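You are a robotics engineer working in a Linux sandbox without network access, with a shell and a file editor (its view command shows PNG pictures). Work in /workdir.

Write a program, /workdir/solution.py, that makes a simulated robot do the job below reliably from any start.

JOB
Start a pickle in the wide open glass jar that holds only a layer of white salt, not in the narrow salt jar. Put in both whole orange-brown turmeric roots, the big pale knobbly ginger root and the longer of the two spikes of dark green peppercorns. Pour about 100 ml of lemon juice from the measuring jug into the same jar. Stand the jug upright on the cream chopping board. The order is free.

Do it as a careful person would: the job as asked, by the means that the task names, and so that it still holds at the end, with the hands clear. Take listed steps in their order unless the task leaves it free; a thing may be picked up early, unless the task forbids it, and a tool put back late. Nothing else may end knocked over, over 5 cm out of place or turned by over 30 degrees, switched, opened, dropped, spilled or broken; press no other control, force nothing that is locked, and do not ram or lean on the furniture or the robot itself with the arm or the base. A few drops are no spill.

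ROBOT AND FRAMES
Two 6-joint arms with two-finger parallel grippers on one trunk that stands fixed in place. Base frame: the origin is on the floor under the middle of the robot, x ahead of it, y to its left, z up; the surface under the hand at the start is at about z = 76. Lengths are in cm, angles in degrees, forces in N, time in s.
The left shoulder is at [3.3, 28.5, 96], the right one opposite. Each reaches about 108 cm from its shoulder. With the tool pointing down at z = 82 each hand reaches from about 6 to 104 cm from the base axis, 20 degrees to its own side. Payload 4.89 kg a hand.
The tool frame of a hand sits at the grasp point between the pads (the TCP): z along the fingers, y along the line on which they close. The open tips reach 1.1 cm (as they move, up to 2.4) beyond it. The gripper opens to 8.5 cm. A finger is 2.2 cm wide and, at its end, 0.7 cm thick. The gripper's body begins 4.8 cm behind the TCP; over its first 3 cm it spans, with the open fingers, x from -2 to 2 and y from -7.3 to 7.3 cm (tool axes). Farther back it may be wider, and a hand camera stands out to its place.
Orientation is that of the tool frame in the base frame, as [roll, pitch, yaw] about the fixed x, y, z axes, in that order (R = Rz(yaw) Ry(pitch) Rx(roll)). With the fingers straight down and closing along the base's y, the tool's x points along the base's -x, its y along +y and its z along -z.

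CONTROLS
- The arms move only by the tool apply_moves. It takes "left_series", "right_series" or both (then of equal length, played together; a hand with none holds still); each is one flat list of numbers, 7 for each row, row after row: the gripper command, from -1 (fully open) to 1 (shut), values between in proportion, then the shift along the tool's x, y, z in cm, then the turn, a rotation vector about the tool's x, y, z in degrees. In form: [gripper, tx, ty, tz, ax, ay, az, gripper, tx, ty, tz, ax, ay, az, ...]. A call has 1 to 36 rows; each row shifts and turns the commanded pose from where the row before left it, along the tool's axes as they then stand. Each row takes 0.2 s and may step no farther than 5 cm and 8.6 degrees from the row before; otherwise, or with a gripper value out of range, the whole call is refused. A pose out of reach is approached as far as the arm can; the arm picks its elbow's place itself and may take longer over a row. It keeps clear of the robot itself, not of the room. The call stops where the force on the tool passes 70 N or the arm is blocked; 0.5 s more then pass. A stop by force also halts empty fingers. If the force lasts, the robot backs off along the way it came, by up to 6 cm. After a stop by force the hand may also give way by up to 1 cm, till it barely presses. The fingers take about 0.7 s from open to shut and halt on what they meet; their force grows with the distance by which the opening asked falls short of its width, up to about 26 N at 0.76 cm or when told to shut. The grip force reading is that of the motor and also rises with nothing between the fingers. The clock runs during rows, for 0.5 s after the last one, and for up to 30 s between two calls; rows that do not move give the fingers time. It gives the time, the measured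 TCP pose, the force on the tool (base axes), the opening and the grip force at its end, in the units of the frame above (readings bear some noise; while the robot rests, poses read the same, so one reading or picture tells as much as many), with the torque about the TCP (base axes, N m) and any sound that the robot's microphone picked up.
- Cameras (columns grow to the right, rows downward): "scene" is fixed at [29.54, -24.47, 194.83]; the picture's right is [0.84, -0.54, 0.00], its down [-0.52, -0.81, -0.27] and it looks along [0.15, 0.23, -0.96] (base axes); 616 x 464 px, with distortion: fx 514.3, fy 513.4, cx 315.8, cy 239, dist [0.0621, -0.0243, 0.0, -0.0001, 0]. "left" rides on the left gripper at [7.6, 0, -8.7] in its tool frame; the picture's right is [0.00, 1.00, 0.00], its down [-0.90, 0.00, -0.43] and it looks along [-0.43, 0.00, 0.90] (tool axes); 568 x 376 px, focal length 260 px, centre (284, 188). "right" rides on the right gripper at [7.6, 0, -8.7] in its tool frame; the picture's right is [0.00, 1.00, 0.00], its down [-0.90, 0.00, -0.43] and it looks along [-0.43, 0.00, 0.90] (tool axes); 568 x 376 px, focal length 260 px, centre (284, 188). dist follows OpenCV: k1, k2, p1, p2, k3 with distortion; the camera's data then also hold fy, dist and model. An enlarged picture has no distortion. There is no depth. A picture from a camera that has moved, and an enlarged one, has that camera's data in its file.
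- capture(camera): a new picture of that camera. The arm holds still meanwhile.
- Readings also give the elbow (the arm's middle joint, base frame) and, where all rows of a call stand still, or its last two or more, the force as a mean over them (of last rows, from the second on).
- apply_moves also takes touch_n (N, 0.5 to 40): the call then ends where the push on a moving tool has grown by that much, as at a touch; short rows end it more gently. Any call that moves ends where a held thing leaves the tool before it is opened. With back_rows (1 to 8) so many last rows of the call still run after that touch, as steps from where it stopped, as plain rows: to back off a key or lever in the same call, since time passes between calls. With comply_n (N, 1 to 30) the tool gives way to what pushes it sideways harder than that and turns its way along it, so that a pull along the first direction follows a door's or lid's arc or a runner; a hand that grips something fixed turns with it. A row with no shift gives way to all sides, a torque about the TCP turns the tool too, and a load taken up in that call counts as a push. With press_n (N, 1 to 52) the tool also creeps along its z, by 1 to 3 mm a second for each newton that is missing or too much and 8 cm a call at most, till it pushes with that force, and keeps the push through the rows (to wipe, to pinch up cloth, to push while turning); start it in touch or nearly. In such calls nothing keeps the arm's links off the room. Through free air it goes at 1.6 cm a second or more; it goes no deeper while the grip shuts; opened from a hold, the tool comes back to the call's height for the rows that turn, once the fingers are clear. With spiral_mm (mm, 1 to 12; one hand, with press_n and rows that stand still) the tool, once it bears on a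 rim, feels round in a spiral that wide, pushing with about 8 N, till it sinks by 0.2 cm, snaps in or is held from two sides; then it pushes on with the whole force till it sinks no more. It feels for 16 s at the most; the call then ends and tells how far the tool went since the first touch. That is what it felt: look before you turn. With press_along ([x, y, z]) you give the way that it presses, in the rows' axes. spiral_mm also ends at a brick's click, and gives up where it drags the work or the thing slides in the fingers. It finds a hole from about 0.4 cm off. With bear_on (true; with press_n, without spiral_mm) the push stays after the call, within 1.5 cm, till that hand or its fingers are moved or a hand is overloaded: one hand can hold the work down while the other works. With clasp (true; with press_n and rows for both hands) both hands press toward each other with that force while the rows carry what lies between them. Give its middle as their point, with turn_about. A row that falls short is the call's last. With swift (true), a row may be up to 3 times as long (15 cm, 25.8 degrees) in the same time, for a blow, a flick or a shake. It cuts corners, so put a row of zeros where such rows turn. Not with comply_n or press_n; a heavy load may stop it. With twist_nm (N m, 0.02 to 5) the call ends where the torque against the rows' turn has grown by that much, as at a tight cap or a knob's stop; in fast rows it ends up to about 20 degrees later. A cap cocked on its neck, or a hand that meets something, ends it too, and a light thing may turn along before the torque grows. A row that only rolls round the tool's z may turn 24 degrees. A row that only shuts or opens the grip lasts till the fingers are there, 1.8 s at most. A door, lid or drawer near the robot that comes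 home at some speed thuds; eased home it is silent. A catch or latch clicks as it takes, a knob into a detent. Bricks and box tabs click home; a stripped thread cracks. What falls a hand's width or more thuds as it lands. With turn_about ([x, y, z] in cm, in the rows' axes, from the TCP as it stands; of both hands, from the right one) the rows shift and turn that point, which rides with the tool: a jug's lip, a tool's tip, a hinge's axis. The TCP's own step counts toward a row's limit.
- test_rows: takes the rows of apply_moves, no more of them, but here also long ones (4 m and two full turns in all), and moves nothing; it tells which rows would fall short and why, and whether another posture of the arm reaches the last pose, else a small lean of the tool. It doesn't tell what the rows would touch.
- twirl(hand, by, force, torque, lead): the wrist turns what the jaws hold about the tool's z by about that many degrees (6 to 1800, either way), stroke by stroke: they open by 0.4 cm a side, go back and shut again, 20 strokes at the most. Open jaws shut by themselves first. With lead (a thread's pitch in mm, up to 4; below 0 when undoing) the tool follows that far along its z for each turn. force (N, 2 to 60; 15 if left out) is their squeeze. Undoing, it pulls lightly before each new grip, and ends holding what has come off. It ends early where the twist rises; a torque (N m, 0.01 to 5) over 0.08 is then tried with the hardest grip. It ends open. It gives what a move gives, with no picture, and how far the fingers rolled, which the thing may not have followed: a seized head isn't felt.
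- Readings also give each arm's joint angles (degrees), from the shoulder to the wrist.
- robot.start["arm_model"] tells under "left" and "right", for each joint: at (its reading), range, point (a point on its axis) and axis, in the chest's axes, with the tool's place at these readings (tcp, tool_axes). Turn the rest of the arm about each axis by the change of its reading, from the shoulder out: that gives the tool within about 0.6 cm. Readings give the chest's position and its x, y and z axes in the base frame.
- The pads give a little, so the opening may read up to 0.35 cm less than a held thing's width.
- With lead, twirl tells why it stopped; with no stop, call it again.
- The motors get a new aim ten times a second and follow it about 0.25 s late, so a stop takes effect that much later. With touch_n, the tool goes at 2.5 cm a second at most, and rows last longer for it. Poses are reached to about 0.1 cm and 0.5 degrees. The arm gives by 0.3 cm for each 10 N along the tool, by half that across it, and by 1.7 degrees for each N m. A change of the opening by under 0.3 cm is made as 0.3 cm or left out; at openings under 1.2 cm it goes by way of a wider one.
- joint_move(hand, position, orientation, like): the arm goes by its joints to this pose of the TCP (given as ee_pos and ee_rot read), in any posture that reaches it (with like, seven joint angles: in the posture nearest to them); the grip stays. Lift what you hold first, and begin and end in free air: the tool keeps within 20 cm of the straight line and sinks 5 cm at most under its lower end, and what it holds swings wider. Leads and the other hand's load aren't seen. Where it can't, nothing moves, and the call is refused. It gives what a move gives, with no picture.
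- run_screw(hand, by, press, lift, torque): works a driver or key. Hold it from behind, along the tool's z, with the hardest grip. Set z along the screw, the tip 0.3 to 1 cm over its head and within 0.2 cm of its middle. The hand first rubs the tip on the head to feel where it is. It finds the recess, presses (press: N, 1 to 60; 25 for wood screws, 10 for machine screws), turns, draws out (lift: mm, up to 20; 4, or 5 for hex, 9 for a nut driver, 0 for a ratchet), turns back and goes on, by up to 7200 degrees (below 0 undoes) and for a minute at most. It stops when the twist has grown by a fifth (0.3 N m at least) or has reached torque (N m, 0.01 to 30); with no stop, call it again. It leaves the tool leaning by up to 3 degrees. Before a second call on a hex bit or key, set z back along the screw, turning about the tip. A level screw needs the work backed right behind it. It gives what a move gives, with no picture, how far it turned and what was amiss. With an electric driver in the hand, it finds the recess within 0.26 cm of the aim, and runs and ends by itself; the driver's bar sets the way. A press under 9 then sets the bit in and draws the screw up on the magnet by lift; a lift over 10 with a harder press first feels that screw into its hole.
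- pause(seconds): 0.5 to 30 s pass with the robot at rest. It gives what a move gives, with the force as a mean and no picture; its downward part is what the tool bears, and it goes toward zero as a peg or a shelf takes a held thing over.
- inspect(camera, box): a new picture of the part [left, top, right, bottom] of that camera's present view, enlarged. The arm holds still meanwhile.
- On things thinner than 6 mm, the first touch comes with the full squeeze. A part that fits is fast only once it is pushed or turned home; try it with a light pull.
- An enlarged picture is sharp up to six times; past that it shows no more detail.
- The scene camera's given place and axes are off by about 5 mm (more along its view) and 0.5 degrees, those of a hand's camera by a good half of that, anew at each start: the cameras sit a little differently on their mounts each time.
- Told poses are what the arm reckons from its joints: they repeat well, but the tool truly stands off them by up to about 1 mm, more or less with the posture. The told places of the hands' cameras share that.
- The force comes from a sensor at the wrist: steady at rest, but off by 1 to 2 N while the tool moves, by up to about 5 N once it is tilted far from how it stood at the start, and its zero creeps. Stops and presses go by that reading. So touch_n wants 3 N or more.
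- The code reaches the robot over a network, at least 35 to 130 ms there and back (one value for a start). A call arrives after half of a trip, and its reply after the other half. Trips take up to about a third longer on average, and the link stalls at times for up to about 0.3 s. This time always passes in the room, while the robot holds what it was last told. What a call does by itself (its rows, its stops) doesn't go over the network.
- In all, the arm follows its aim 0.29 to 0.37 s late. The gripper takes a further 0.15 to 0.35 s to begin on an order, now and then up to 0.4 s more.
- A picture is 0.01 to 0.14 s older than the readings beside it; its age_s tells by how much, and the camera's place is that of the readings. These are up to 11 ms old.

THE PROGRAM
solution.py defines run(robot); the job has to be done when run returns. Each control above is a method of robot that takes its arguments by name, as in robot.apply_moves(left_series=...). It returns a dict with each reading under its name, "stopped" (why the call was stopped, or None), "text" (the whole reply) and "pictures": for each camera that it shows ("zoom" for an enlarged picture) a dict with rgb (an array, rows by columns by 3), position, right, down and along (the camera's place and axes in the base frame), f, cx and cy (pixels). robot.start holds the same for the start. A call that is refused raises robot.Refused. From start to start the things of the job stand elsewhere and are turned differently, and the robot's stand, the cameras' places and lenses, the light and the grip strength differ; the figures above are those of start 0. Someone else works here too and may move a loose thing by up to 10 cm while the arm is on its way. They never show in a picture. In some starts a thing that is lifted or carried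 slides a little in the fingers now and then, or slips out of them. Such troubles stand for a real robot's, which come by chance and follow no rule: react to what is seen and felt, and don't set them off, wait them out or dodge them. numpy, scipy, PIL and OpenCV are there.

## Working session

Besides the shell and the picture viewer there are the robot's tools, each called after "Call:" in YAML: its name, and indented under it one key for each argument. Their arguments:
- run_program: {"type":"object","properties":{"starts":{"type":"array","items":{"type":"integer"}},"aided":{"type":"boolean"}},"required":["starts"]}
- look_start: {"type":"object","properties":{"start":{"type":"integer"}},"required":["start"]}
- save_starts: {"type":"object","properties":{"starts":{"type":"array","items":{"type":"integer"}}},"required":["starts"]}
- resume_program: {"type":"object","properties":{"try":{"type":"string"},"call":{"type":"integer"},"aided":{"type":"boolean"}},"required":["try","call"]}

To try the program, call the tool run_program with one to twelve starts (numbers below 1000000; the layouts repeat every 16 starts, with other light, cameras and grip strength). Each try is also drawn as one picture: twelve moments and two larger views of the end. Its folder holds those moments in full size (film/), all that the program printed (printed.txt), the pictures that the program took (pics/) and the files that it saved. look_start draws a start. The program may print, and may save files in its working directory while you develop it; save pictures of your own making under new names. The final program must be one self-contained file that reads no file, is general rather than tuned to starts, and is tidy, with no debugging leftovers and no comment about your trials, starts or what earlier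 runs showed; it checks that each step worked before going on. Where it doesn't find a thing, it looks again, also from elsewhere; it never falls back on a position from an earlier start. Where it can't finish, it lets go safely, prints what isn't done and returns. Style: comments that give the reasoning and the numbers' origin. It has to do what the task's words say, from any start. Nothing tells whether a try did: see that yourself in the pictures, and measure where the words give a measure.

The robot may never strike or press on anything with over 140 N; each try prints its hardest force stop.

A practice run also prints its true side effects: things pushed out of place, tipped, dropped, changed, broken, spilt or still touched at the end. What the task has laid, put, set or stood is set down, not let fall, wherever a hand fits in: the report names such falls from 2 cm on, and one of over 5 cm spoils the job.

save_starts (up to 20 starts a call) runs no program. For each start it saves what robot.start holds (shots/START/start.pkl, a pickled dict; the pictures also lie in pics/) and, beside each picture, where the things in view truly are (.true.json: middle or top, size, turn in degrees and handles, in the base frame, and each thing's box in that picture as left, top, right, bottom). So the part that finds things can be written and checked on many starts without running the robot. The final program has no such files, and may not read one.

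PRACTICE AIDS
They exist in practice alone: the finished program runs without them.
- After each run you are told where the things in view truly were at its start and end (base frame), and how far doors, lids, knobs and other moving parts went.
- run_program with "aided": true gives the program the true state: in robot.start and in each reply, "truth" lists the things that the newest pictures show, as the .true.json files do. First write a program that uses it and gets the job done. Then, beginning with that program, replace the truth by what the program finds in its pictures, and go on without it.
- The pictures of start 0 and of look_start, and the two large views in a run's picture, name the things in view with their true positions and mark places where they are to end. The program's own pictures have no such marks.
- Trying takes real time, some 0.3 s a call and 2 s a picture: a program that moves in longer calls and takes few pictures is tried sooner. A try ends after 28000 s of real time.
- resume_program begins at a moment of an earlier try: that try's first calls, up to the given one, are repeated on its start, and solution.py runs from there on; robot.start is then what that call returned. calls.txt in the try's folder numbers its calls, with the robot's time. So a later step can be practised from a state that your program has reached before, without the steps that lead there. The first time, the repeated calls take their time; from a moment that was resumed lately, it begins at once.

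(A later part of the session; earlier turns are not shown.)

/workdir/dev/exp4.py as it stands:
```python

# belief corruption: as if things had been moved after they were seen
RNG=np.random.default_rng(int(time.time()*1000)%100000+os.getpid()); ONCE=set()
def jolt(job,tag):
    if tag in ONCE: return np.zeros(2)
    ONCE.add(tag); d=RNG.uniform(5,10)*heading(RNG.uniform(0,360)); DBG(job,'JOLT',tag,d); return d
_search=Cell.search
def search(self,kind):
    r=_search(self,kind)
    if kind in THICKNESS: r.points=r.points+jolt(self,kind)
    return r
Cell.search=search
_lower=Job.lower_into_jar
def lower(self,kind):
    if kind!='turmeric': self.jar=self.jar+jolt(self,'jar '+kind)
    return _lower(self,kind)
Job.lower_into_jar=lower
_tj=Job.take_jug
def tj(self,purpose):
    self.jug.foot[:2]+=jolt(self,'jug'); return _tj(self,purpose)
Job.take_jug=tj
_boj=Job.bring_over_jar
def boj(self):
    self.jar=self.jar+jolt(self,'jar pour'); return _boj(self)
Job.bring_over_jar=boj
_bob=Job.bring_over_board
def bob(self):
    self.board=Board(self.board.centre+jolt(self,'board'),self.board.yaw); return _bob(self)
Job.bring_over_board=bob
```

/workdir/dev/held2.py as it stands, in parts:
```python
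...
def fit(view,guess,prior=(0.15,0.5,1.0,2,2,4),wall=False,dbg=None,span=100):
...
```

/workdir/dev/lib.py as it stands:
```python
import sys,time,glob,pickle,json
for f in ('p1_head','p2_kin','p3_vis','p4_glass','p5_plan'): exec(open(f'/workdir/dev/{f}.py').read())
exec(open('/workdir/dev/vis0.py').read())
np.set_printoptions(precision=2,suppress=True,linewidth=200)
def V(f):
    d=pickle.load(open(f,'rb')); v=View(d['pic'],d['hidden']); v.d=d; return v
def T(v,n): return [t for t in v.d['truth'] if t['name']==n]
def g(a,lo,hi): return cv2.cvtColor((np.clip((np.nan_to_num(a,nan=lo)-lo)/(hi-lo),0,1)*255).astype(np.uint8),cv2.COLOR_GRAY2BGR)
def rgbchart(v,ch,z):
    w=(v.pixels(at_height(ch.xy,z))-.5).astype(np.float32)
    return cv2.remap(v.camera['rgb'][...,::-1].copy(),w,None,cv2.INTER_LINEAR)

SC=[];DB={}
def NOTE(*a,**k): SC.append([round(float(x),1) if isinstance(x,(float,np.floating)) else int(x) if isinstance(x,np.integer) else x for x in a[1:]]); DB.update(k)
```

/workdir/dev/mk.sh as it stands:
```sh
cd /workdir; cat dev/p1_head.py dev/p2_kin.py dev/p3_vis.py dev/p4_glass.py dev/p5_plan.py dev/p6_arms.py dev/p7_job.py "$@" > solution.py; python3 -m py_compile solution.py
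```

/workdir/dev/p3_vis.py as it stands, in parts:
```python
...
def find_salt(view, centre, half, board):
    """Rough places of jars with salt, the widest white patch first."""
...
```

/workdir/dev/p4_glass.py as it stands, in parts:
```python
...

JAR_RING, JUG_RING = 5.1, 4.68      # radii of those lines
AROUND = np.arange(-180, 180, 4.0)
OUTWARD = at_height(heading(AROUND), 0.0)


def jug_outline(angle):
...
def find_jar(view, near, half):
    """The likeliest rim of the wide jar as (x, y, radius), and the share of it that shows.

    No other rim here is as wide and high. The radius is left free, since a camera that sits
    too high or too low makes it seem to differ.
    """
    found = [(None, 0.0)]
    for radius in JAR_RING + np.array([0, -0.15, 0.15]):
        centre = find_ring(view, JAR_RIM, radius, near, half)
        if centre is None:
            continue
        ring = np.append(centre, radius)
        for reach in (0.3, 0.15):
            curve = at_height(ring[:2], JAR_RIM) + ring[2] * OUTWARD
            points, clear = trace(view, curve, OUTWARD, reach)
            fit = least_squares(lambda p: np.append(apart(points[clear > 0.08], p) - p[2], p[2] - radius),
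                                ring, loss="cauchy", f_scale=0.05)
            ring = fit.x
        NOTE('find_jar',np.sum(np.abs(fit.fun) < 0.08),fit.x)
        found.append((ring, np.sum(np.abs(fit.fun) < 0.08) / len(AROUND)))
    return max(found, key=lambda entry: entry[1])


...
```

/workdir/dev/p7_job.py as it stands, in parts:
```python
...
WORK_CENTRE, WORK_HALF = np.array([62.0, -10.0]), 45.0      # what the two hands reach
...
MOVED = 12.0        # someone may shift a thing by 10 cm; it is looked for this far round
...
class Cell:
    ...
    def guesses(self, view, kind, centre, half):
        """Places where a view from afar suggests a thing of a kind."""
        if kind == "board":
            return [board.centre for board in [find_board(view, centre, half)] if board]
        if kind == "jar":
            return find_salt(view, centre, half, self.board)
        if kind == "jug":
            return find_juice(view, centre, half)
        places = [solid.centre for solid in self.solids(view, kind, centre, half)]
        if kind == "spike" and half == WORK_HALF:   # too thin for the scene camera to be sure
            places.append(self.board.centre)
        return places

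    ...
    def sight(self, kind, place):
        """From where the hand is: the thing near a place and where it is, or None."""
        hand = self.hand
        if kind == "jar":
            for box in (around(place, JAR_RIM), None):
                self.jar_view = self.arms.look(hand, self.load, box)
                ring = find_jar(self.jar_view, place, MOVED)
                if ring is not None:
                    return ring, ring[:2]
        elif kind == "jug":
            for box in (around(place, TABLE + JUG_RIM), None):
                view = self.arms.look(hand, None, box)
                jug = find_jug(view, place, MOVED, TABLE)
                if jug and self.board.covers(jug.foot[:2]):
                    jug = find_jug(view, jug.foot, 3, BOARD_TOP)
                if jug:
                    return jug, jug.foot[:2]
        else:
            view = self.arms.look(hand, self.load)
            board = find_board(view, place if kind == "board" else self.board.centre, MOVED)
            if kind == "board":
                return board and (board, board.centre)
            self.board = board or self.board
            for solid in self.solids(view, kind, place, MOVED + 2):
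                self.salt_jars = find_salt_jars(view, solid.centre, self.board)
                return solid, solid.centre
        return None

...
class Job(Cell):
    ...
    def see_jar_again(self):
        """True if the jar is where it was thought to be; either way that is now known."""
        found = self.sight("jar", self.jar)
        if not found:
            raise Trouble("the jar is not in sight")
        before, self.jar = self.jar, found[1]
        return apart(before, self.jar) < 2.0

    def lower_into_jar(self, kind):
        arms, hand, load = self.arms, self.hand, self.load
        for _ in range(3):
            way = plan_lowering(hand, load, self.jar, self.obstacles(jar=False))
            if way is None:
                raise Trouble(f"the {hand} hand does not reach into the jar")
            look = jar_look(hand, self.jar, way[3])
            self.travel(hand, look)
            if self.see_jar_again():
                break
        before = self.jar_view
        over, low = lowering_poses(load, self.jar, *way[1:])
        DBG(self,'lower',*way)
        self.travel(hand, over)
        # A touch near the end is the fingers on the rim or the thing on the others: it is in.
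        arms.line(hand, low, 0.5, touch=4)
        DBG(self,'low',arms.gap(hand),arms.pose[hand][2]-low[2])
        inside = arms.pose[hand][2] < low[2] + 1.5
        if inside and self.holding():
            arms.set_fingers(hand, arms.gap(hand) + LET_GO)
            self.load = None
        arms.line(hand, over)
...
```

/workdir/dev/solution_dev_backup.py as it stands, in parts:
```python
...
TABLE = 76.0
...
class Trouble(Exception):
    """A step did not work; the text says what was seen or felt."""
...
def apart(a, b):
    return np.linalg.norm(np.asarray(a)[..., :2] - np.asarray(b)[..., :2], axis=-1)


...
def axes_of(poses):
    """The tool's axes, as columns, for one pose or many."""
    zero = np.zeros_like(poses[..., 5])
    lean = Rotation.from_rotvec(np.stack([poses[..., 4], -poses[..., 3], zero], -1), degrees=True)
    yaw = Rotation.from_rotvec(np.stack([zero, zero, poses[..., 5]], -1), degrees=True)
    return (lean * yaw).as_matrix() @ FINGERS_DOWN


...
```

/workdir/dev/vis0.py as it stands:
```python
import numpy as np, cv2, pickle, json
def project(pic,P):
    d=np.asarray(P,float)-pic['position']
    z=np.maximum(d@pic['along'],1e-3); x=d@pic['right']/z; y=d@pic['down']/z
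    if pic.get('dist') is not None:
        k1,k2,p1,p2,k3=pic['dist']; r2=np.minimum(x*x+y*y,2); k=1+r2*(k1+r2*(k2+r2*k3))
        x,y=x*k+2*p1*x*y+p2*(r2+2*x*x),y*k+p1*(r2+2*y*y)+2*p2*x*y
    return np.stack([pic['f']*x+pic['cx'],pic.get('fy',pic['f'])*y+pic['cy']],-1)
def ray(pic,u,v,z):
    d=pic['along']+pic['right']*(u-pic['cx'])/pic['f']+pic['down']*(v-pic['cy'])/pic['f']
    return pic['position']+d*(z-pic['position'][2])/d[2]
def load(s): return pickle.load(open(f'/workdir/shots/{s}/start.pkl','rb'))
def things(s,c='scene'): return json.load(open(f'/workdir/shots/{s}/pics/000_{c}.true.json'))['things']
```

View /tmp/m.png

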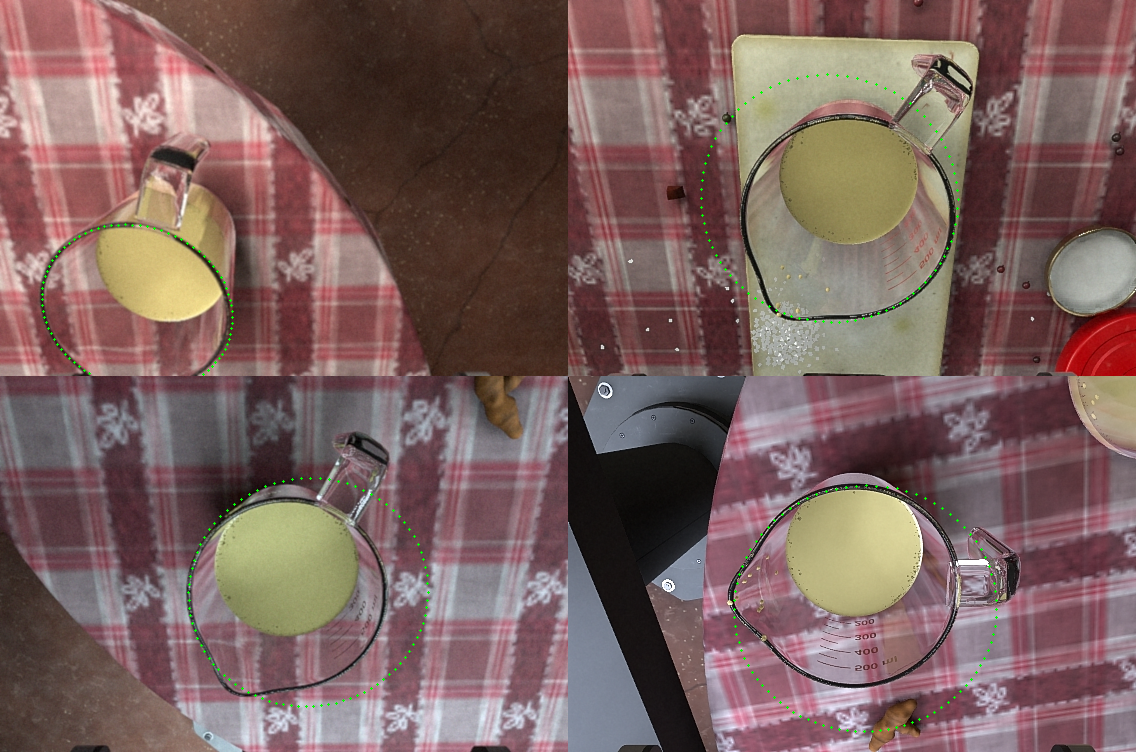

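```bash
cd /workdir && python3 - <<'EOF'
s=open('dev/p4_glass.py').read()
s=s.replace('''        found.append((ring, np.sum(np.abs(fit.fun) < 0.08) / len(AROUND)))
''','''        if abs(ring[2] - JAR_RING) < 0.35:
            found.append((ring, np.sum(np.abs(fit.fun) < 0.08) / len(AROUND)))
''')
s=s.replace('''JAR_RING, JUG_RING = 5.1, 4.68      # radii of those lines
''','''JAR_RING, JUG_RING = 5.1, 4.68      # radii of those lines
# Shares of the jar's rim: from above more than half shows, from the side a third, and a
# third is also what an arc of another rim can cover.
PLAIN_RIM, FAINT_RIM = 0.4, 0.25
''')
open('dev/p4_glass.py','w').write(s)
s=open('dev/p7_job.py').read()
s=s.replace('''        if kind == "jar":
            return find_salt(view, centre, half, self.board)
''','''        if kind == "jar":
            # Roots may hide the salt. The rim is too fine for the scene camera.
            ring, share = find_jar(view, centre, half) if half < WORK_HALF else (None, 0)
            return find_salt(view, centre, half, self.board) + ([ring[:2]] if share > FAINT_RIM else [])
''')
s=s.replace('''                ring = find_jar(self.jar_view, place, MOVED)
                if ring is not None:
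                    return ring, ring[:2]
''','''                ring, share = find_jar(self.jar_view, place, MOVED)
                # What lies this far to the side is looked at again from above.
                if share > PLAIN_RIM or (share > FAINT_RIM and apart(ring, place) > 3):
                    return ring, ring[:2]
''')
s=s.replace('''            if self.see_jar_again():
                break
        before = self.jar_view
''','''            if self.see_jar_again():
                break
        else:
            raise Trouble("the jar is not where it was after each look")
        before = self.jar_view
''')
open('dev/p7_job.py','w').write(s)
EOF
cat > /tmp/a.py <<'EOF'
exec(open('/workdir/dev/lib.py').read())
for f in sorted(glob.glob('runs/019_start47/v0[3-6]*leads*.pkl')):
    v=V(f)
    if v.d['camera']=='scene': 
        t=time.time(); print('scene',find_jar(v,np.array([62,-10.]),45),time.time()-t); continue
    p=v.d['pose']; z=axes_of(p)[:,2]; aim=p[:2]+z[:2]*(TABLE-p[2])/z[2]
    t=time.time(); print(f[-25:],aim,find_jar(v,aim,22),time.time()-t)
EOF
python3 /tmp/a.py
```

```text
scene (None, 0.0) 1.0490736961364746
t47/v044_leads-search.pkl [42.07  4.99] (array([29.87,  9.39,  4.87]), np.float64(0.2111111111111111)) 0.3825509548187256
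t47/v047_leads-search.pkl [64.91 18.04] (array([67.68, 13.13,  5.08]), np.float64(0.4777777777777778)) 0.381394624710083
t47/v050_leads-search.pkl [85.16  8.14] (array([67.57, 13.15,  5.09]), np.float64(0.3111111111111111)) 0.4149191379547119
t47/v053_leads-search.pkl [ 88.09 -17.8 ] (array([90.97, -0.76,  4.97]), np.float64(0.2222222222222222)) 0.38553762435913086
t47/v056_leads-search.pkl [64.03 -9.91] (None, 0.0) 0.38210463523864746
t47/v059_leads-search.pkl [ 66.1  -37.99] (array([ 77.54, -55.85,   5.14]), np.float64(0.15555555555555556)) 0.38910627365112305
t47/v060_leads-search.pkl [ 42.13 -28.08] (None, 0.0) 0.35863375663757324
scene (None, 0.0) 1.1697146892547607
```

```bash
cd /workdir && sed -n 30,48p runs/015_start17/calls.txt | cut -c1-200; head -20 runs/015_start17/log.txt | cut -c1-200; ls dev; ls runs | grep -E '^016'; cat dev/exp2.py 2>/dev/null | head -40
```

```text
30 63.4 s apply_moves
31 67.9 s apply_moves
32 69.7 s apply_moves
33 70.8 s apply_moves
34 72.7 s apply_moves
35 77.5 s apply_moves
36 78.5 s pause
37 78.6 s inspect
38 80.8 s apply_moves
39 84.6 s apply_moves
40 86.1 s apply_moves
41 87.6 s apply_moves
42 89.5 s apply_moves
43 90.7 s apply_moves
44 91.8 s pause
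45 91.8 s inspect
46 92.9 s apply_moves
47 93.8 s apply_moves
48 98.2 s apply_moves
[22] align left [ 0.03 -0.14 -0.2 ] [array([71.44,  7.28,  5.04]), array([71.53,  7.01,  5.07])]
[39] align right [-0.55  0.11  0.11] [array([71.06,  7.1 ,  5.12]), array([72.1 ,  7.33,  5.14])]
[42] survey [71.54  7.22] [47.29 -3.37 76.  ] 241.25 Board(centre=array([ 91.  , -22.75]), yaw=-1) {'jar': [array([ 12.55, -50.66]), array([92.59, -5.19]), array([ 94.42, -50.95]), array([ 27.21, -18.
[61] pick turmeric right [ 66.96 -42.55  78.5    0.    -0.   -30.  ] 1.39
[70] gripped 1.48
[73] lifted 1.48
[78] lower -1.19 15 [-1.2  -0.2  -1.05] -120
[85] low 1.48 0.0
  ** MOVED 86.1 turmeric root 12.7 [ 64.9 -14.7  76.9] [[36.01, 62.08, 117.96], [72.4, 8.34, 90.17]]
   86.1 ['heard: thud']
[92] new area 0.0
Trouble: the turmeric does not show in the jar.
[107] survey [71.5   7.14] [47.21 -3.39 76.  ] 246.61 Board(centre=array([ 91.  , -22.75]), yaw=-1) {'jar': [array([ 12.36, -15.13]), array([71.46,  6.8 ]), array([ 12.57, -50.69]), array([92.6 , -5.2
[113] pick turmeric left [ 64.48 -15.18  78.44   0.    -0.   -10.  ] 2.89
  !! play 120.3 take stopped in row 17 (left hand): the force on the tool changed by as much as was asked; the commanded pose now l [ 0.03  0.18  2.01 -0.12 -0.08  0.2 ] [0.1, -0.1, 1.6] []
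Trouble: the fingers met something above the turmeric.
[138] survey [71.47  7.15] [47.25 -3.4  76.  ] 247.55 Board(centre=array([ 91.  , -22.75]), yaw=-1) {'jar': [array([ 12.37, -15.68]), array([71.27,  6.98]), array([92.59, -5.22]), array([ 94.39, -50.9
[145] pick turmeric left [ 64.47 -15.21  78.43   0.    -0.   -10.  ] 3.02
  !! play 151.5 take stopped in row 17 (left hand): the force on the tool changed by as much as was asked; the commanded pose now l [ 0.12 -0.08  2.14  0.3  -0.05  0.  ] [0.1, -0.4, 1.0] []
Trouble: the fingers met something above the turmeric.
apptest.py
base.py
dips.py
e1.py
e2.py
e3.py
e4.py
e5.py
exp1.py
exp2.py
exp3.py
exp4.py
fdata.py
flow.py
held.py
held2.py
held3.py
inhand.py
kin_test.py
lib.py
mk.sh
mont.py
p1_head.py
p2_kin.py
p3_vis.py
p4_glass.py
p5_plan.py
p6_arms.py
p7_job.py
plantest.py
pourdata.py
pourtest.py
ringstat.pkl
ringstat.py
routetest.py
salttest.py
sheet.py
shim.py
solution_dev_backup.py
spiketest.py
t.py
t2.py
t3.py
tv.py
vis0.py
vm.py
016_start17

def snap(job,tag,zoom=True):
    a=job.arms; h=job.hand
    v=a.look(h); pics=[v.camera]
    if zoom:
        p=a.robot.inspect(camera=h,box=[0,80,360,318])['pictures']['zoom']
        pics.append({**p,'position':p['position']+axes_of(a.measured(h))@a.camera_shift.get(h,np.zeros(3))})
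    LAST['k']=LAST.get('k',0)+1
    pickle.dump(dict(pics=pics,hidden=a.hidden(h,None),pose=a.measured(h),cmd=a.pose[h],hand=h,hold=job.hold,truth=LAST['truth'],gap=a.gap(h),now=job.full-job.poured,reading={k:v for k,v in a.reading.items() if k.startswith(h)},shift=a.camera_shift.get(h)),open(f"s{LAST['k']:02d}_{tag}.pkl",'wb'))
def pour_exp(self,spout,amount):
    now=self.full-self.poured; last=tilt_to_keep(now-amount)+(0.5 if amount>60 else -1.0); dry=tilt_to_keep(now)-10
    self.arms.wait(1); snap(self,'up',False)
    self.tip(spout,np.linspace(0,dry,17)[1:]); self.arms.wait(2.0); snap(self,'dry')
    self.last_tilt=last
    self.tip(spout,[*np.linspace(dry,last,16),*[last]*12,*np.linspace(last,dry,8)])
    DBG(self,'poured',spout,now,last,dry,INHAND(self))
    self.arms.wait(2.0); snap(self,'after',False)
    self.tip(spout,np.linspace(dry,0,21)[1:]); self.arms.wait(1); snap(self,'upafter',False)
def _run(robot):
    job=Job(robot); job.survey(); job.find_standing_jug()
    for amount in (100,25):
        job.take_jug(job.choose_pour); spout=job.bring_over_jar()
        DBG(job,'clamp',job.arms.gap(job.hand),INHAND(job))
        pour_exp(job,spout,amount)
        job.set_jug_down(job.taken_from); job.find_standing_jug()
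    print('Done',job.poured)
```

```bash
cd /workdir && cp solution.py dev/solution_dev_backup.py; cat runs/016_start17/printed.txt | head -20 | cut -c1-200; tail -30 runs/016_start17/solution.py; cat > solution.py <<'EOF'
import numpy as np
WAIT=3.0; GAP=3.08
def run(robot):
    def show(r,tag):
        t=[(np.round(t['centre'],1).tolist(),t.get('tilt'),t.get('turn')) for t in r.get('truth',[]) if t['name']=='turmeric root']
        print(tag,r['time_s'],r['right_finger_gap'],r['right_ee_pos'],t,[l for l in r['text'].split('\n') if l.startswith('heard')])
    show(robot.start,'start')
    if WAIT: robot.pause(seconds=WAIT); show(robot.capture(camera='right'),'waited')
    show(robot.apply_moves(right_series=[1-2*GAP/8.5,0,0,0.01,0,0,0]),'open')
    for k in range(8): show(robot.capture(camera='scene'),k)
EOF
```

```text
84.6 [72.42, 8.31, 90.16] [179.9, -15.1, 59.6] 1.48 [([52.6, -17.7, 76.8], 98.0, 1), ([71.8, 7.3, 88.2], 165.0, 22)] []
85.9 [72.42, 8.31, 90.16] [179.9, -15.1, 59.6] 3.12 [([52.6, -17.7, 76.8], 98.0, 1), ([64.9, -14.5, 76.9], 123.0, 64)] ['heard: thud']
87.0 [72.42, 8.31, 90.16] [179.9, -15.1, 59.6] 3.12 [([52.6, -17.7, 76.8], 98.0, 1), ([64.9, -14.7, 76.9], 116.0, 49)] []
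88.0 [72.42, 8.31, 90.16] [179.9, -15.1, 59.6] 3.12 [([52.6, -17.7, 76.8], 98.0, 1), ([64.9, -14.7, 76.9], 116.0, 49)] []
89.1 [72.42, 8.31, 90.16] [179.9, -15.1, 59.6] 3.12 [([52.6, -17.7, 76.8], 98.0, 1), ([64.9, -14.7, 76.9], 116.0, 49)] []
import numpy as np
def run(robot):
    def show(r): print(r['time_s'],r['right_ee_pos'],r['right_ee_rot'],r['right_finger_gap'],[(t['centre'],t.get('yaw'),t.get('tilt')) for t in r['truth'] if t['name'].startswith('turm')],[l for l in r['text'].split('\n') if 'heard' in l])
    show(robot.start)
    g=1-2*(robot.start['right_finger_gap']+1.6)/8.5
    show(robot.apply_moves(right_series=[g,0,0,0,0,0,0]))
    for i in range(3): show(robot.pause(seconds=0.5))
    robot.capture(camera='right')
```

Call:
resume_program:
  try: "015_start17"
  call: 39
  aided: true

```text
start 17: the program crashed; ended at 88 s after 2 calls; force stops 0; side effects: turmeric root is still touched; picture: runs/020_start17/film.png
truly, at the start (base frame, cm): turmeric root middle [52.6, -17.7, 76.8], turned 98.0 degrees; wide jar middle [71.6, 7.2, 83.6], turned 53.0 degrees; turmeric root middle [68.4, -43.5, 76.8], turned -102.0 degrees; ginger root middle [62.2, -20.5, 77.4], turned -76.0 degrees; green pepper spike middle [93.6, -24.3, 77.4], turned -156.0 degrees; measuring jug middle [46.2, -3.1, 81.8], turned 163.0 degrees; chopping board top [89.8, -22.8, 76.8], turned 88.0 degrees
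truly, at the end (base frame, cm): turmeric root middle [52.6, -17.7, 76.8], turned 98.0 degrees; wide jar middle [71.6, 7.2, 83.6], turned 53.0 degrees; turmeric root middle [71.8, 7.3, 88.2], turned 165.0 degrees; ginger root middle [62.2, -20.5, 77.4], turned -76.0 degrees; green pepper spike middle [93.6, -24.3, 77.4], turned -156.0 degrees; measuring jug middle [46.2, -3.1, 81.8], turned 163.0 degrees; chopping board top [89.8, -22.8, 76.8], turned 88.0 degrees; peppercorn middle [82.1, 1.3, 76.3], turned 90.0 degrees; peppercorn middle [83.5, -5.6, 76.3], turned 90.0 degrees; peppercorn middle [84.4, -5.2, 76.3], turned 90.0 degrees; lighter middle [90.6, 5.1, 76.6], turned 68.0 degrees; lighter button middle [91.2, 8.1, 76.6], slid to -0.0 (shut 0.0, open 0.4); gold lid middle [92.9, -5.2, 76.5], turned 110.0 degrees; green pepper spike middle [74.5, -17.2, 76.5], turned 90.0 degrees; peppercorn middle [92.8, -11.9, 76.3], turned 90.0 degrees; red lid middle [101.3, -1.3, 78.4], turned 98.0 degrees
truly, parts that move: lighter button slides from 0 (shut) to 4 (open) mm: -0 at the start, -0 to -0 on the way, -0 at the end
start 84.6 1.48 [72.42, 8.31, 90.16] [([52.6, -17.7, 76.8], 1, None), ([71.8, 7.3, 88.2], 22, None)] []
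Traceback (most recent call last):
  File "solution.py", line 8, in run
    if WAIT: robot.pause(seconds=WAIT); show(robot.capture(camera='right'),'waited')
                                        ~~~~^^^^^^^^^^^^^^^^^^^^^^^^^^^^^^^^^^^^^^^^
  File "solution.py", line 6, in show
    print(tag,r['time_s'],r['right_finger_gap'],r['right_ee_pos'],t,[l for l in r['text'].split('\n') if l.startswith('heard')])
              ~^^^^^^^^^^
KeyError: 'time_s'
```

```bash
cd /workdir && cat > solution.py <<'EOF'
import numpy as np
WAIT=3.0; GAP=3.08
def run(robot):
    def show(r,tag):
        t=[(np.round(t['centre'],1).tolist(),t.get('tilt'),t.get('yaw')) for t in r.get('truth',[]) if t['name']=='turmeric root']
        print(tag,r.get('time_s'),r.get('right_finger_gap'),r.get('right_ee_pos'),t[1:] or t,[l for l in r['text'].split('\n') if l.startswith('heard')])
    show(robot.start,'start')
    if WAIT: robot.pause(seconds=WAIT); show(robot.capture(camera='right'),'waited')
    show(robot.apply_moves(right_series=[1-2*GAP/8.5,0,0,0.01,0,0,0]),'open')
    for k in range(6): show(robot.capture(camera='scene'),k)
EOF
```

```text
(no output)
```

Call:
resume_program:
  try: "015_start17"
  call: 39
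  aided: true

```text
start 17: the program ran to its end; ended at 90 s after 9 calls; force stops 0; side effects: none; picture: runs/021_start17/film.png
truly, at the start (base frame, cm): turmeric root middle [52.6, -17.7, 76.8], turned 98.0 degrees; wide jar middle [71.6, 7.2, 83.6], turned 53.0 degrees; turmeric root middle [68.4, -43.5, 76.8], turned -102.0 degrees; ginger root middle [62.2, -20.5, 77.4], turned -76.0 degrees; green pepper spike middle [93.6, -24.3, 77.4], turned -156.0 degrees; measuring jug middle [46.2, -3.1, 81.8], turned 163.0 degrees; chopping board top [89.8, -22.8, 76.8], turned 88.0 degrees
truly, at the end (base frame, cm): turmeric root middle [52.6, -17.7, 76.8], turned 98.0 degrees; wide jar middle [71.6, 7.2, 83.6], turned 53.0 degrees; turmeric root middle [74.2, 9.8, 77.6], turned 35.0 degrees; ginger root middle [62.2, -20.5, 77.4], turned -76.0 degrees; green pepper spike middle [93.6, -24.3, 77.4], turned -156.0 degrees; measuring jug middle [46.2, -3.1, 81.8], turned 163.0 degrees; chopping board top [89.8, -22.8, 76.8], turned 88.0 degrees; peppercorn middle [82.1, 1.3, 76.3], turned 90.0 degrees; peppercorn middle [84.4, -5.2, 76.3], turned 90.0 degrees; lighter middle [90.6, 5.1, 76.6], turned 68.0 degrees; lighter button middle [91.2, 8.1, 76.6], slid to -0.0 (shut 0.0, open 0.4); gold lid middle [92.9, -5.2, 76.5], turned 110.0 degrees; green pepper spike middle [74.5, -17.2, 76.5], turned 90.0 degrees; peppercorn middle [92.8, -11.9, 76.3], turned 90.0 degrees; red lid middle [101.3, -1.3, 78.4], turned 98.0 degrees; lemon middle [95.5, 30.5, 78.3], turned 95.0 degrees
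truly, parts that move: lighter button slides from 0 (shut) to 4 (open) mm: -0 at the start, -0 to -0 on the way, -0 at the end
start 84.6 1.48 [72.42, 8.31, 90.16] [([71.8, 7.3, 88.2], 22, 165.0)] []
waited None None None [([71.8, 7.3, 88.2], 22, 165.0)] []
open 89.7 3.12 [72.42, 8.3, 90.16] [([74.4, 10.1, 77.6], 172, 31.0)] []
0 None None None [([74.4, 10.0, 77.6], 174, 32.0)] []
1 None None None [([74.2, 9.8, 77.6], 175, 35.0)] []
2 None None None [([74.2, 9.8, 77.6], 175, 35.0)] []
3 None None None [([74.2, 9.8, 77.6], 175, 35.0)] []
4 None None None [([74.2, 9.8, 77.6], 175, 35.0)] []
5 None None None [([74.2, 9.8, 77.6], 175, 35.0)] []
```

Call:
resume_program:
  try: "015_start17"
  call: 39
  aided: true

```text
start 17: the program ran to its end; ended at 87 s after 7 calls; force stops 0; side effects: none; picture: runs/022_start17/film.png
truly, at the start (base frame, cm): turmeric root middle [52.6, -17.7, 76.8], turned 98.0 degrees; wide jar middle [71.6, 7.2, 83.6], turned 53.0 degrees; turmeric root middle [68.4, -43.5, 76.8], turned -102.0 degrees; ginger root middle [62.2, -20.5, 77.4], turned -76.0 degrees; green pepper spike middle [93.6, -24.3, 77.4], turned -156.0 degrees; measuring jug middle [46.2, -3.1, 81.8], turned 163.0 degrees; chopping board top [89.8, -22.8, 76.8], turned 88.0 degrees
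truly, at the end (base frame, cm): turmeric root middle [52.6, -17.7, 76.8], turned 98.0 degrees; wide jar middle [71.6, 7.2, 83.6], turned 53.0 degrees; turmeric root middle [64.9, -14.7, 76.9], turned 116.0 degrees; ginger root middle [62.2, -20.5, 77.4], turned -76.0 degrees; green pepper spike middle [93.6, -24.3, 77.4], turned -156.0 degrees; measuring jug middle [46.2, -3.1, 81.8], turned 163.0 degrees; chopping board top [89.8, -22.8, 76.8], turned 88.0 degrees; peppercorn middle [82.1, 1.3, 76.3], turned 90.0 degrees; peppercorn middle [83.5, -5.6, 76.3], turned 90.0 degrees; peppercorn middle [84.4, -5.2, 76.3], turned 90.0 degrees; lighter middle [90.6, 5.1, 76.6], turned 68.0 degrees; lighter button middle [91.2, 8.1, 76.6], slid to -0.0 (shut 0.0, open 0.4); gold lid middle [92.9, -5.2, 76.5], turned 110.0 degrees; green pepper spike middle [74.5, -17.2, 76.5], turned 90.0 degrees; peppercorn middle [92.8, -11.9, 76.3], turned 90.0 degrees; red lid middle [101.3, -1.3, 78.4], turned 98.0 degrees
truly, parts that move: lighter button slides from 0 (shut) to 4 (open) mm: -0 at the start, -0 to -0 on the way, -0 at the end
start 84.6 1.48 [72.42, 8.31, 90.16] [([71.8, 7.3, 88.2], 22, 165.0)] []
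open 86.1 3.12 [72.42, 8.31, 90.16] [([64.9, -14.7, 76.9], 49, 116.0)] ['heard: thud']
0 None None None [([64.9, -14.7, 76.9], 49, 116.0)] []
1 None None None [([64.9, -14.7, 76.9], 49, 116.0)] []
2 None None None [([64.9, -14.7, 76.9], 49, 116.0)] []
3 None None None [([64.9, -14.7, 76.9], 49, 116.0)] []
4 None None None [([64.9, -14.7, 76.9], 49, 116.0)] []
5 None None None [([64.9, -14.7, 76.9], 49, 116.0)] []
```

```bash
cd /workdir && cat > solution.py <<'EOF'
import numpy as np
WAIT=0; GAP=3.08
def run(robot):
    def show(r,tag):
        t=[(np.round(t['centre'],1).tolist(),t.get('tilt'),t.get('yaw')) for t in r.get('truth',[]) if t['name']=='turmeric root']
        print(tag,r.get('time_s'),r.get('right_finger_gap'),r.get('right_ee_pos'),t[1:] or t,[l for l in r['text'].split('\n') if l.startswith('heard')])
    show(robot.start,'start')
    if WAIT: robot.pause(seconds=WAIT); show(robot.capture(camera='right'),'waited')
    show(robot.apply_moves(right_series=[1-2*GAP/8.5,0,0,0.0,0,0,0.3]),'open')
    for k in range(8): show(robot.capture(camera='scene'),k)
EOF
```

```text
(no output)
```

Call:
resume_program:
  try: "015_start17"
  call: 39
  aided: true

```text
start 17: the program ran to its end; ended at 87 s after 9 calls; force stops 0; side effects: none; picture: runs/023_start17/film.png
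truly, at the start (base frame, cm): turmeric root middle [52.6, -17.7, 76.8], turned 98.0 degrees; wide jar middle [71.6, 7.2, 83.6], turned 53.0 degrees; turmeric root middle [68.4, -43.5, 76.8], turned -102.0 degrees; ginger root middle [62.2, -20.5, 77.4], turned -76.0 degrees; green pepper spike middle [93.6, -24.3, 77.4], turned -156.0 degrees; measuring jug middle [46.2, -3.1, 81.8], turned 163.0 degrees; chopping board top [89.8, -22.8, 76.8], turned 88.0 degrees
truly, at the end (base frame, cm): turmeric root middle [52.6, -17.7, 76.8], turned 98.0 degrees; wide jar middle [71.6, 7.2, 83.6], turned 53.0 degrees; turmeric root middle [64.9, -14.7, 76.9], turned 116.0 degrees; ginger root middle [62.2, -20.5, 77.4], turned -76.0 degrees; green pepper spike middle [93.6, -24.3, 77.4], turned -156.0 degrees; measuring jug middle [46.2, -3.1, 81.8], turned 163.0 degrees; chopping board top [89.8, -22.8, 76.8], turned 88.0 degrees; peppercorn middle [82.1, 1.3, 76.3], turned 90.0 degrees; peppercorn middle [83.5, -5.6, 76.3], turned 90.0 degrees; peppercorn middle [84.4, -5.2, 76.3], turned 90.0 degrees; lighter middle [90.6, 5.1, 76.6], turned 68.0 degrees; lighter button middle [91.2, 8.1, 76.6], slid to -0.0 (shut 0.0, open 0.4); gold lid middle [92.9, -5.2, 76.5], turned 110.0 degrees; green pepper spike middle [74.5, -17.2, 76.5], turned 90.0 degrees; peppercorn middle [92.8, -11.9, 76.3], turned 90.0 degrees; red lid middle [101.3, -1.3, 78.4], turned 98.0 degrees
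truly, parts that move: lighter button slides from 0 (shut) to 4 (open) mm: -0 at the start, -0 to -0 on the way, -0 at the end
start 84.6 1.48 [72.42, 8.31, 90.16] [([71.8, 7.3, 88.2], 22, 165.0)] []
open 86.1 3.12 [72.42, 8.31, 90.16] [([64.9, -14.7, 76.9], 49, 116.0)] ['heard: thud']
0 None None None [([64.9, -14.7, 76.9], 49, 116.0)] []
1 None None None [([64.9, -14.7, 76.9], 49, 116.0)] []
2 None None None [([64.9, -14.7, 76.9], 49, 116.0)] []
3 None None None [([64.9, -14.7, 76.9], 49, 116.0)] []
4 None None None [([64.9, -14.7, 76.9], 49, 116.0)] []
5 None None None [([64.9, -14.7, 76.9], 49, 116.0)] []
6 None None None [([64.9, -14.7, 76.9], 49, 116.0)] []
7 None None None [([64.9, -14.7, 76.9], 49, 116.0)] []
```

```bash
cd /workdir && sed -i 's/0,0,0.0,0,0,0.3\]/0,0,-0.5,0,0,0]/' solution.py && grep -n apply solution.py
```

```text
9:    show(robot.apply_moves(right_series=[1-2*GAP/8.5,0,0,-0.5,0,0,0]),'open')
```

Call:
resume_program:
  try: "015_start17"
  call: 39
  aided: true

```text
start 17: the program ran to its end; ended at 87 s after 9 calls; force stops 0; side effects: none; picture: runs/024_start17/film.png
truly, at the start (base frame, cm): turmeric root middle [52.6, -17.7, 76.8], turned 98.0 degrees; wide jar middle [71.6, 7.2, 83.6], turned 53.0 degrees; turmeric root middle [68.4, -43.5, 76.8], turned -102.0 degrees; ginger root middle [62.2, -20.5, 77.4], turned -76.0 degrees; green pepper spike middle [93.6, -24.3, 77.4], turned -156.0 degrees; measuring jug middle [46.2, -3.1, 81.8], turned 163.0 degrees; chopping board top [89.8, -22.8, 76.8], turned 88.0 degrees
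truly, at the end (base frame, cm): turmeric root middle [52.6, -17.7, 76.8], turned 98.0 degrees; wide jar middle [71.6, 7.2, 83.6], turned 53.0 degrees; turmeric root middle [68.4, 8.3, 78.1], turned -123.0 degrees; ginger root middle [62.2, -20.5, 77.4], turned -76.0 degrees; green pepper spike middle [93.6, -24.3, 77.4], turned -156.0 degrees; measuring jug middle [46.2, -3.1, 81.8], turned 163.0 degrees; chopping board top [89.8, -22.8, 76.8], turned 88.0 degrees; peppercorn middle [82.1, 1.3, 76.3], turned 90.0 degrees; peppercorn middle [83.5, -5.6, 76.3], turned 90.0 degrees; peppercorn middle [84.4, -5.2, 76.3], turned 90.0 degrees; lighter middle [90.6, 5.1, 76.6], turned 68.0 degrees; lighter button middle [91.2, 8.1, 76.6], slid to -0.0 (shut 0.0, open 0.4); gold lid middle [92.9, -5.2, 76.5], turned 110.0 degrees; green pepper spike middle [74.5, -17.2, 76.5], turned 90.0 degrees; peppercorn middle [92.8, -11.9, 76.3], turned 90.0 degrees; red lid middle [101.3, -1.3, 78.4], turned 98.0 degrees
truly, parts that move: lighter button slides from 0 (shut) to 4 (open) mm: -0 at the start, -0 to -0 on the way, -0 at the end
start 84.6 1.48 [72.42, 8.31, 90.16] [([71.8, 7.3, 88.2], 22, 165.0)] []
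open 86.1 3.12 [72.34, 8.2, 90.66] [([68.4, 8.3, 78.1], 6, -124.0)] []
0 None None None [([68.4, 8.3, 78.1], 6, -124.0)] []
1 None None None [([68.4, 8.3, 78.1], 6, -123.0)] []
2 None None None [([68.4, 8.3, 78.1], 6, -123.0)] []
3 None None None [([68.4, 8.3, 78.1], 6, -123.0)] []
4 None None None [([68.4, 8.3, 78.1], 6, -123.0)] []
5 None None None [([68.4, 8.3, 78.1], 6, -123.0)] []
6 None None None [([68.4, 8.3, 78.1], 6, -123.0)] []
7 None None None [([68.4, 8.3, 78.1], 6, -123.0)] []
```

```bash
cd /workdir && ls -la runs/023_start17/film; cat runs/023_start17/calls.txt | tail -12
```

```text
total 4104
drwxr-xr-x 2 agent agent   4096 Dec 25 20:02 .
drwxr-xr-x 4 agent agent   4096 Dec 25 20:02 ..
-rw-r--r-- 1 agent agent 350598 Jan  1  1970 00_81s.png
-rw-r--r-- 1 agent agent 316112 Jan  1  1970 01_86s.png
-rw-r--r-- 1 agent agent 349596 Jan  1  1970 02_86s.png
-rw-r--r-- 1 agent agent 349681 Jan  1  1970 03_86s.png
-rw-r--r-- 1 agent agent 349776 Jan  1  1970 04_86s.png
-rw-r--r-- 1 agent agent 349684 Jan  1  1970 05_87s.png
-rw-r--r-- 1 agent agent 349684 Jan  1  1970 06_87s.png
-rw-r--r-- 1 agent agent 349643 Jan  1  1970 07_87s.png
-rw-r--r-- 1 agent agent 349729 Jan  1  1970 08_87s.png
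-rw-r--r-- 1 agent agent 349770 Jan  1  1970 09_87s.png
-rw-r--r-- 1 agent agent 349726 Jan  1  1970 10_87s.png
-rw-r--r-- 1 agent agent 349774 Jan  1  1970 11_87s.png
37 78.6 s inspect
38 80.8 s apply_moves
39 84.6 s apply_moves
40 86.1 s apply_moves
41 86.2 s capture
42 86.3 s capture
43 86.4 s capture
44 86.5 s capture
45 86.6 s capture
46 86.7 s capture
47 86.8 s capture
48 86.9 s capture
```

View /workdir/runs/023_start17/film.png

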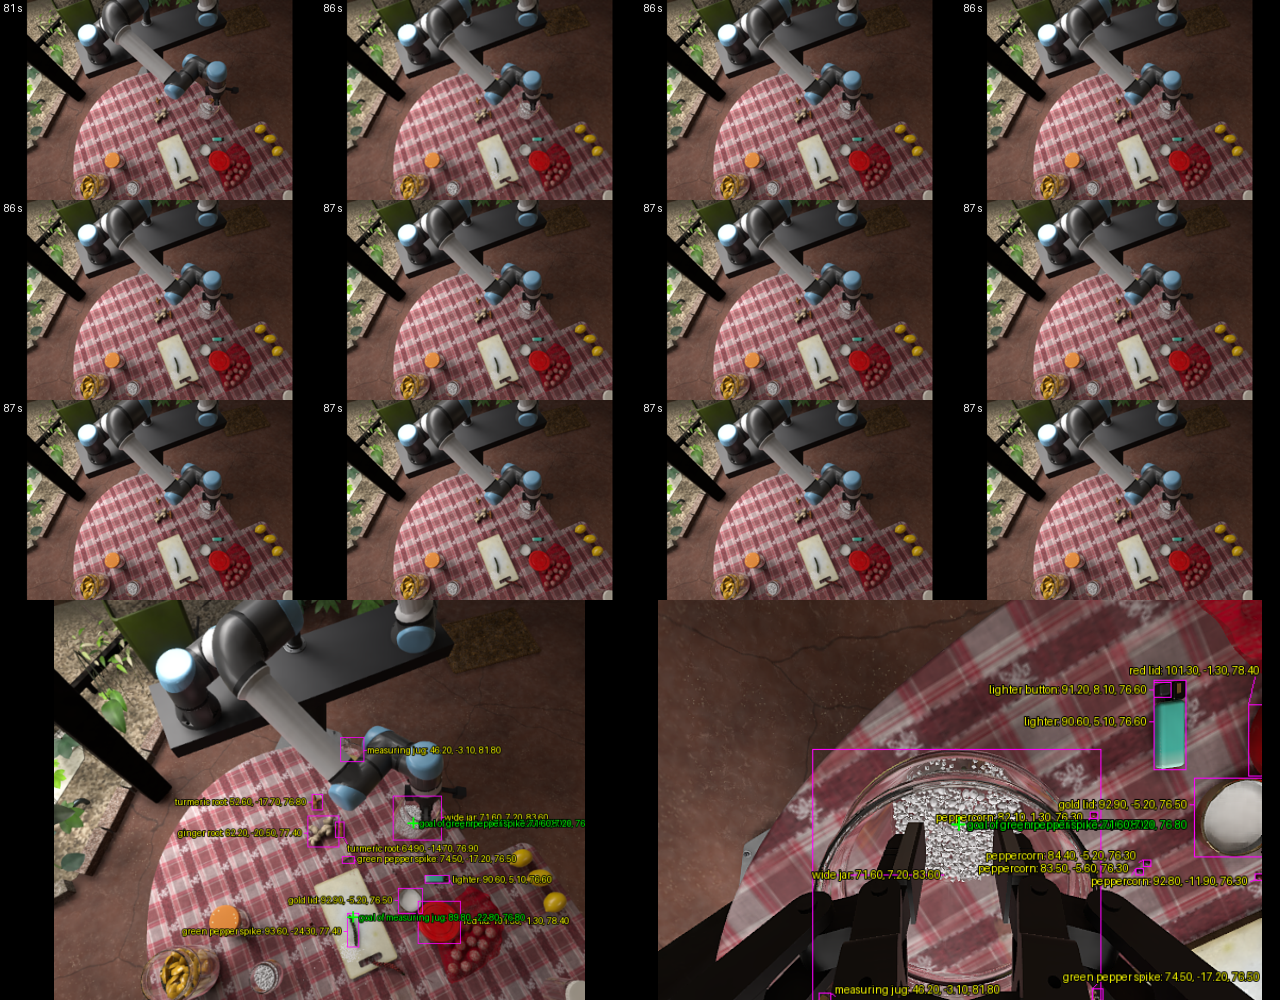

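```bash
cd /workdir && python3 - <<'EOF'
s=open('dev/exp4.py').read()
s=s.replace("RNG.uniform(5,10)","RNG.uniform(8,10)")
open('dev/exp4.py','w').write(s)
EOF
sh dev/mk.sh dev/shim.py dev/exp4.py
```

```text
(no output)
```

Call:
run_program:
  starts: [47,50,51,52,53,54]
  aided: true

```text
start 47: the program ran to its end; ended at 562 s after 307 calls; force stops 0; side effects: none; picture: runs/025_start47/film.png
truly, at the start (base frame, cm): turmeric root middle [31.6, -10.9, 76.8], turned 129.0 degrees; wide jar middle [67.8, 13.1, 83.6], turned -15.0 degrees; turmeric root middle [44.2, -23.8, 76.8], turned -101.0 degrees; ginger root middle [76.8, -36.6, 77.4], turned -4.0 degrees; green pepper spike middle [80.3, -15.4, 77.4], turned 84.0 degrees; measuring jug middle [43.7, 4.2, 81.8], turned 20.0 degrees; chopping board top [84.8, -17.8, 76.8], turned 88.0 degrees
truly, at the end (base frame, cm): turmeric root middle [70.6, 13.6, 77.9], turned 125.0 degrees; wide jar middle [67.8, 13.1, 83.6], turned -15.0 degrees; ginger root middle [68.4, 14.7, 81.3], turned 32.0 degrees; measuring jug middle [82.7, -16.8, 82.6], turned 128.0 degrees; chopping board top [84.8, -17.8, 76.8], turned 88.0 degrees
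truly, parts that move: lighter button slides from 0 (shut) to 4 (open) mm: -0 at the start, -0 to -0 on the way, -0 at the end
Trouble: no hand can take the ginger to the jar.
Trouble: the jug is not where it was.
Trouble: the jar is not in sight.
Done; 98 ml of juice were poured. 1308 s real 35 s cpu

start 50: the program ran to its end; ended at 919 s after 565 calls; force stops 0; side effects: none; picture: runs/025_start50/film.png
truly, at the start (base frame, cm): turmeric root middle [32.9, -14.4, 76.8], turned -26.0 degrees; wide jar middle [51.4, 7.7, 83.6], turned -140.0 degrees; turmeric root middle [52.9, -22.8, 76.8], turned 74.0 degrees; ginger root middle [53.6, -33.8, 77.4], turned 111.0 degrees; green pepper spike middle [85.3, -17.1, 77.4], turned -29.0 degrees; measuring jug middle [32.8, 0.2, 81.8], turned 0.0 degrees; chopping board top [79.8, -12.8, 76.8], turned 88.0 degrees; orange lid middle [68.0, -44.0, 88.9], turned 90.0 degrees; small pickle jar middle [68.0, -44.0, 82.9], turned 90.0 degrees
truly, at the end (base frame, cm): turmeric root middle [32.9, -14.4, 76.8], turned -26.0 degrees; wide jar middle [51.3, 7.7, 83.6], turned -140.0 degrees; turmeric root middle [47.7, 7.4, 77.7], turned -1.0 degrees; ginger root middle [50.9, 9.4, 79.1], turned -174.0 degrees; measuring jug middle [78.0, -11.3, 82.6], turned 133.0 degrees; chopping board top [79.8, -12.8, 76.8], turned 88.0 degrees
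truly, parts that move: lighter button slides from 0 (shut) to 4 (open) mm: -0 at the start, -0 to -0 on the way, -0 at the end
Trouble: the turmeric is not where it was after each look.
Trouble: the turmeric is not where it was after each look.
Trouble: the fingers met something above the turmeric.
Trouble: the jug is not where it was.
Trouble: the turmeric is not where it was after each look.
Trouble: the turmeric is not where it was after each look.
Not done: the second turmeric root into the jar. 1099 s real 83 s cpu

start 51: the program ran to its end; ended at 322 s after 174 calls; force stops 0; side effects: jug is still touched; picture: runs/025_start51/film.png
truly, at the start (base frame, cm): turmeric root middle [77.9, -6.7, 76.8], turned 139.0 degrees; wide jar middle [56.7, 16.3, 83.6], turned -74.0 degrees; turmeric root middle [48.9, -12.7, 76.8], turned 3.0 degrees; ginger root middle [83.9, -21.2, 77.4], turned -133.0 degrees; green pepper spike middle [91.1, 14.8, 77.4], turned 95.0 degrees; measuring jug middle [66.6, -0.8, 81.8], turned -166.0 degrees; chopping board top [93.8, 12.1, 76.8], turned 133.0 degrees
truly, at the end (base frame, cm): wide jar middle [56.7, 16.3, 83.6], turned -74.0 degrees; ginger root middle [57.8, 17.2, 81.7], turned 80.0 degrees; measuring jug middle [66.6, -1.1, 84.8], turned -168.0 degrees; chopping board top [93.8, 12.1, 76.8], turned 133.0 degrees; green pepper spike middle [79.0, 5.2, 76.5], turned 135.0 degrees; peppercorn middle [70.9, 15.7, 76.3], turned 135.0 degrees; peppercorn middle [81.0, 4.9, 76.3], turned 135.0 degrees; peppercorn middle [77.2, 19.7, 76.3], turned 135.0 degrees; peppercorn middle [77.5, 20.6, 76.3], turned 135.0 degrees; chopping board middle [94.8, 13.1, 76.4], turned 133.0 degrees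; gold lid middle [83.5, 26.6, 76.5], turned 155.0 degrees; lighter middle [74.6, 32.4, 76.6], turned 113.0 degrees
truly, parts that move: lighter button slides from 0 (shut) to 4 (open) mm: -0 at the start, -0 to -0 on the way, -0 at the end
Trouble: the jug is not where it was.
Trouble: the jug cannot be brought over the jar.
Trouble: there is no free way for the left arm.
Trouble: there is no free way for the left arm.
Trouble: there is no free way for the left arm.
Trouble: there is no free way for the left arm.
Not done: 100 ml of juice into the jar; the jug onto the board; the hands clear. 288 s real 28 s cpu

start 52: the program ran to its end; ended at 563 s after 291 calls; force stops 0; side effects: none; picture: runs/025_start52/film.png
truly, at the start (base frame, cm): turmeric root middle [62.5, -13.2, 76.8], turned -36.0 degrees; wide jar middle [71.9, 11.9, 83.6], turned -177.0 degrees; turmeric root middle [41.8, -37.9, 76.8], turned 24.0 degrees; ginger root middle [70.4, -23.0, 77.4], turned -10.0 degrees; green pepper spike middle [83.0, -17.9, 77.4], turned -176.0 degrees; measuring jug middle [54.0, -0.9, 81.8], turned -30.0 degrees; chopping board top [89.8, -17.8, 76.8], turned 88.0 degrees; orange lid middle [78.0, -49.0, 88.9], turned 90.0 degrees
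truly, at the end (base frame, cm): wide jar middle [71.9, 11.9, 83.6], turned -177.0 degrees; turmeric root middle [70.8, 8.5, 77.9], turned -115.0 degrees; ginger root middle [72.5, 13.2, 80.9], turned 78.0 degrees; green pepper spike middle [73.4, 8.9, 78.4], turned 56.0 degrees; measuring jug middle [86.6, -16.9, 82.6], turned 164.0 degrees; chopping board top [89.8, -17.8, 76.8], turned 88.0 degrees
truly, parts that move: lighter button slides from 0 (shut) to 4 (open) mm: -0 at the start, -0 to -0 on the way, -0 at the end
Trouble: the jar is not in sight.
Trouble: the jug is not where it was.
Done; 105 ml of juice were poured. 1736 s real 33 s cpu

start 53: the program ran to its end; ended at 471 s after 257 calls; force stops 0; side effects: none; picture: runs/025_start53/film.png
truly, at the start (base frame, cm): turmeric root middle [45.2, -0.3, 76.8], turned -64.0 degrees; wide jar middle [67.2, 20.9, 83.6], turned -88.0 degrees; turmeric root middle [59.2, -19.8, 76.8], turned -47.0 degrees; ginger root middle [56.5, -2.6, 77.4], turned 44.0 degrees; green pepper spike middle [89.7, -10.4, 77.4], turned 122.0 degrees; measuring jug middle [42.7, 12.9, 81.8], turned -110.0 degrees; chopping board top [84.8, -7.8, 76.8], turned 88.0 degrees
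truly, at the end (base frame, cm): wide jar middle [67.2, 20.9, 83.6], turned -88.0 degrees; ginger root middle [65.8, 19.3, 82.2], turned -112.0 degrees; measuring jug middle [83.3, -6.2, 82.6], turned 100.0 degrees; chopping board top [84.8, -7.8, 76.8], turned 88.0 degrees
truly, parts that move: lighter button slides from 0 (shut) to 4 (open) mm: -0 at the start, -0 to -0 on the way, -0 at the end
Trouble: the jar is not in sight.
Trouble: the ginger turned in the fingers.
Trouble: the jug is not where it was.
Done; 105 ml of juice were poured. 1185 s real 32 s cpu

start 54: the program ran to its end; ended at 383 s after 212 calls; force stops 0; side effects: none; picture: runs/025_start54/film.png
truly, at the start (base frame, cm): turmeric root middle [35.8, -26.3, 76.8], turned -168.0 degrees; wide jar middle [65.2, 22.4, 83.6], turned -35.0 degrees; turmeric root middle [32.2, -12.4, 76.8], turned 9.0 degrees; ginger root middle [58.5, -23.2, 77.4], turned 16.0 degrees; green pepper spike middle [76.5, -10.8, 77.4], turned -104.0 degrees; measuring jug middle [33.8, 5.5, 81.8], turned 107.0 degrees; chopping board top [79.8, -12.8, 76.8], turned 88.0 degrees; orange lid middle [68.0, -44.0, 88.9], turned 90.0 degrees
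truly, at the end (base frame, cm): turmeric root middle [69.1, 24.6, 78.2], turned 12.0 degrees; wide jar middle [65.2, 22.4, 83.6], turned -35.0 degrees; turmeric root middle [67.5, 21.0, 77.7], turned -57.0 degrees; ginger root middle [63.7, 21.9, 81.1], turned -122.0 degrees; green pepper spike middle [63.2, 25.1, 78.7], turned -1.0 degrees; measuring jug middle [77.7, -11.8, 82.6], turned 124.0 degrees; chopping board top [79.8, -12.8, 76.8], turned 88.0 degrees
truly, parts that move: lighter button slides from 0 (shut) to 4 (open) mm: -0 at the start, -0 to -0 on the way, -0 at the end
Trouble: the jug is not where it was.
Done; 96 ml of juice were poured. 595 s real 28 s cpu
```

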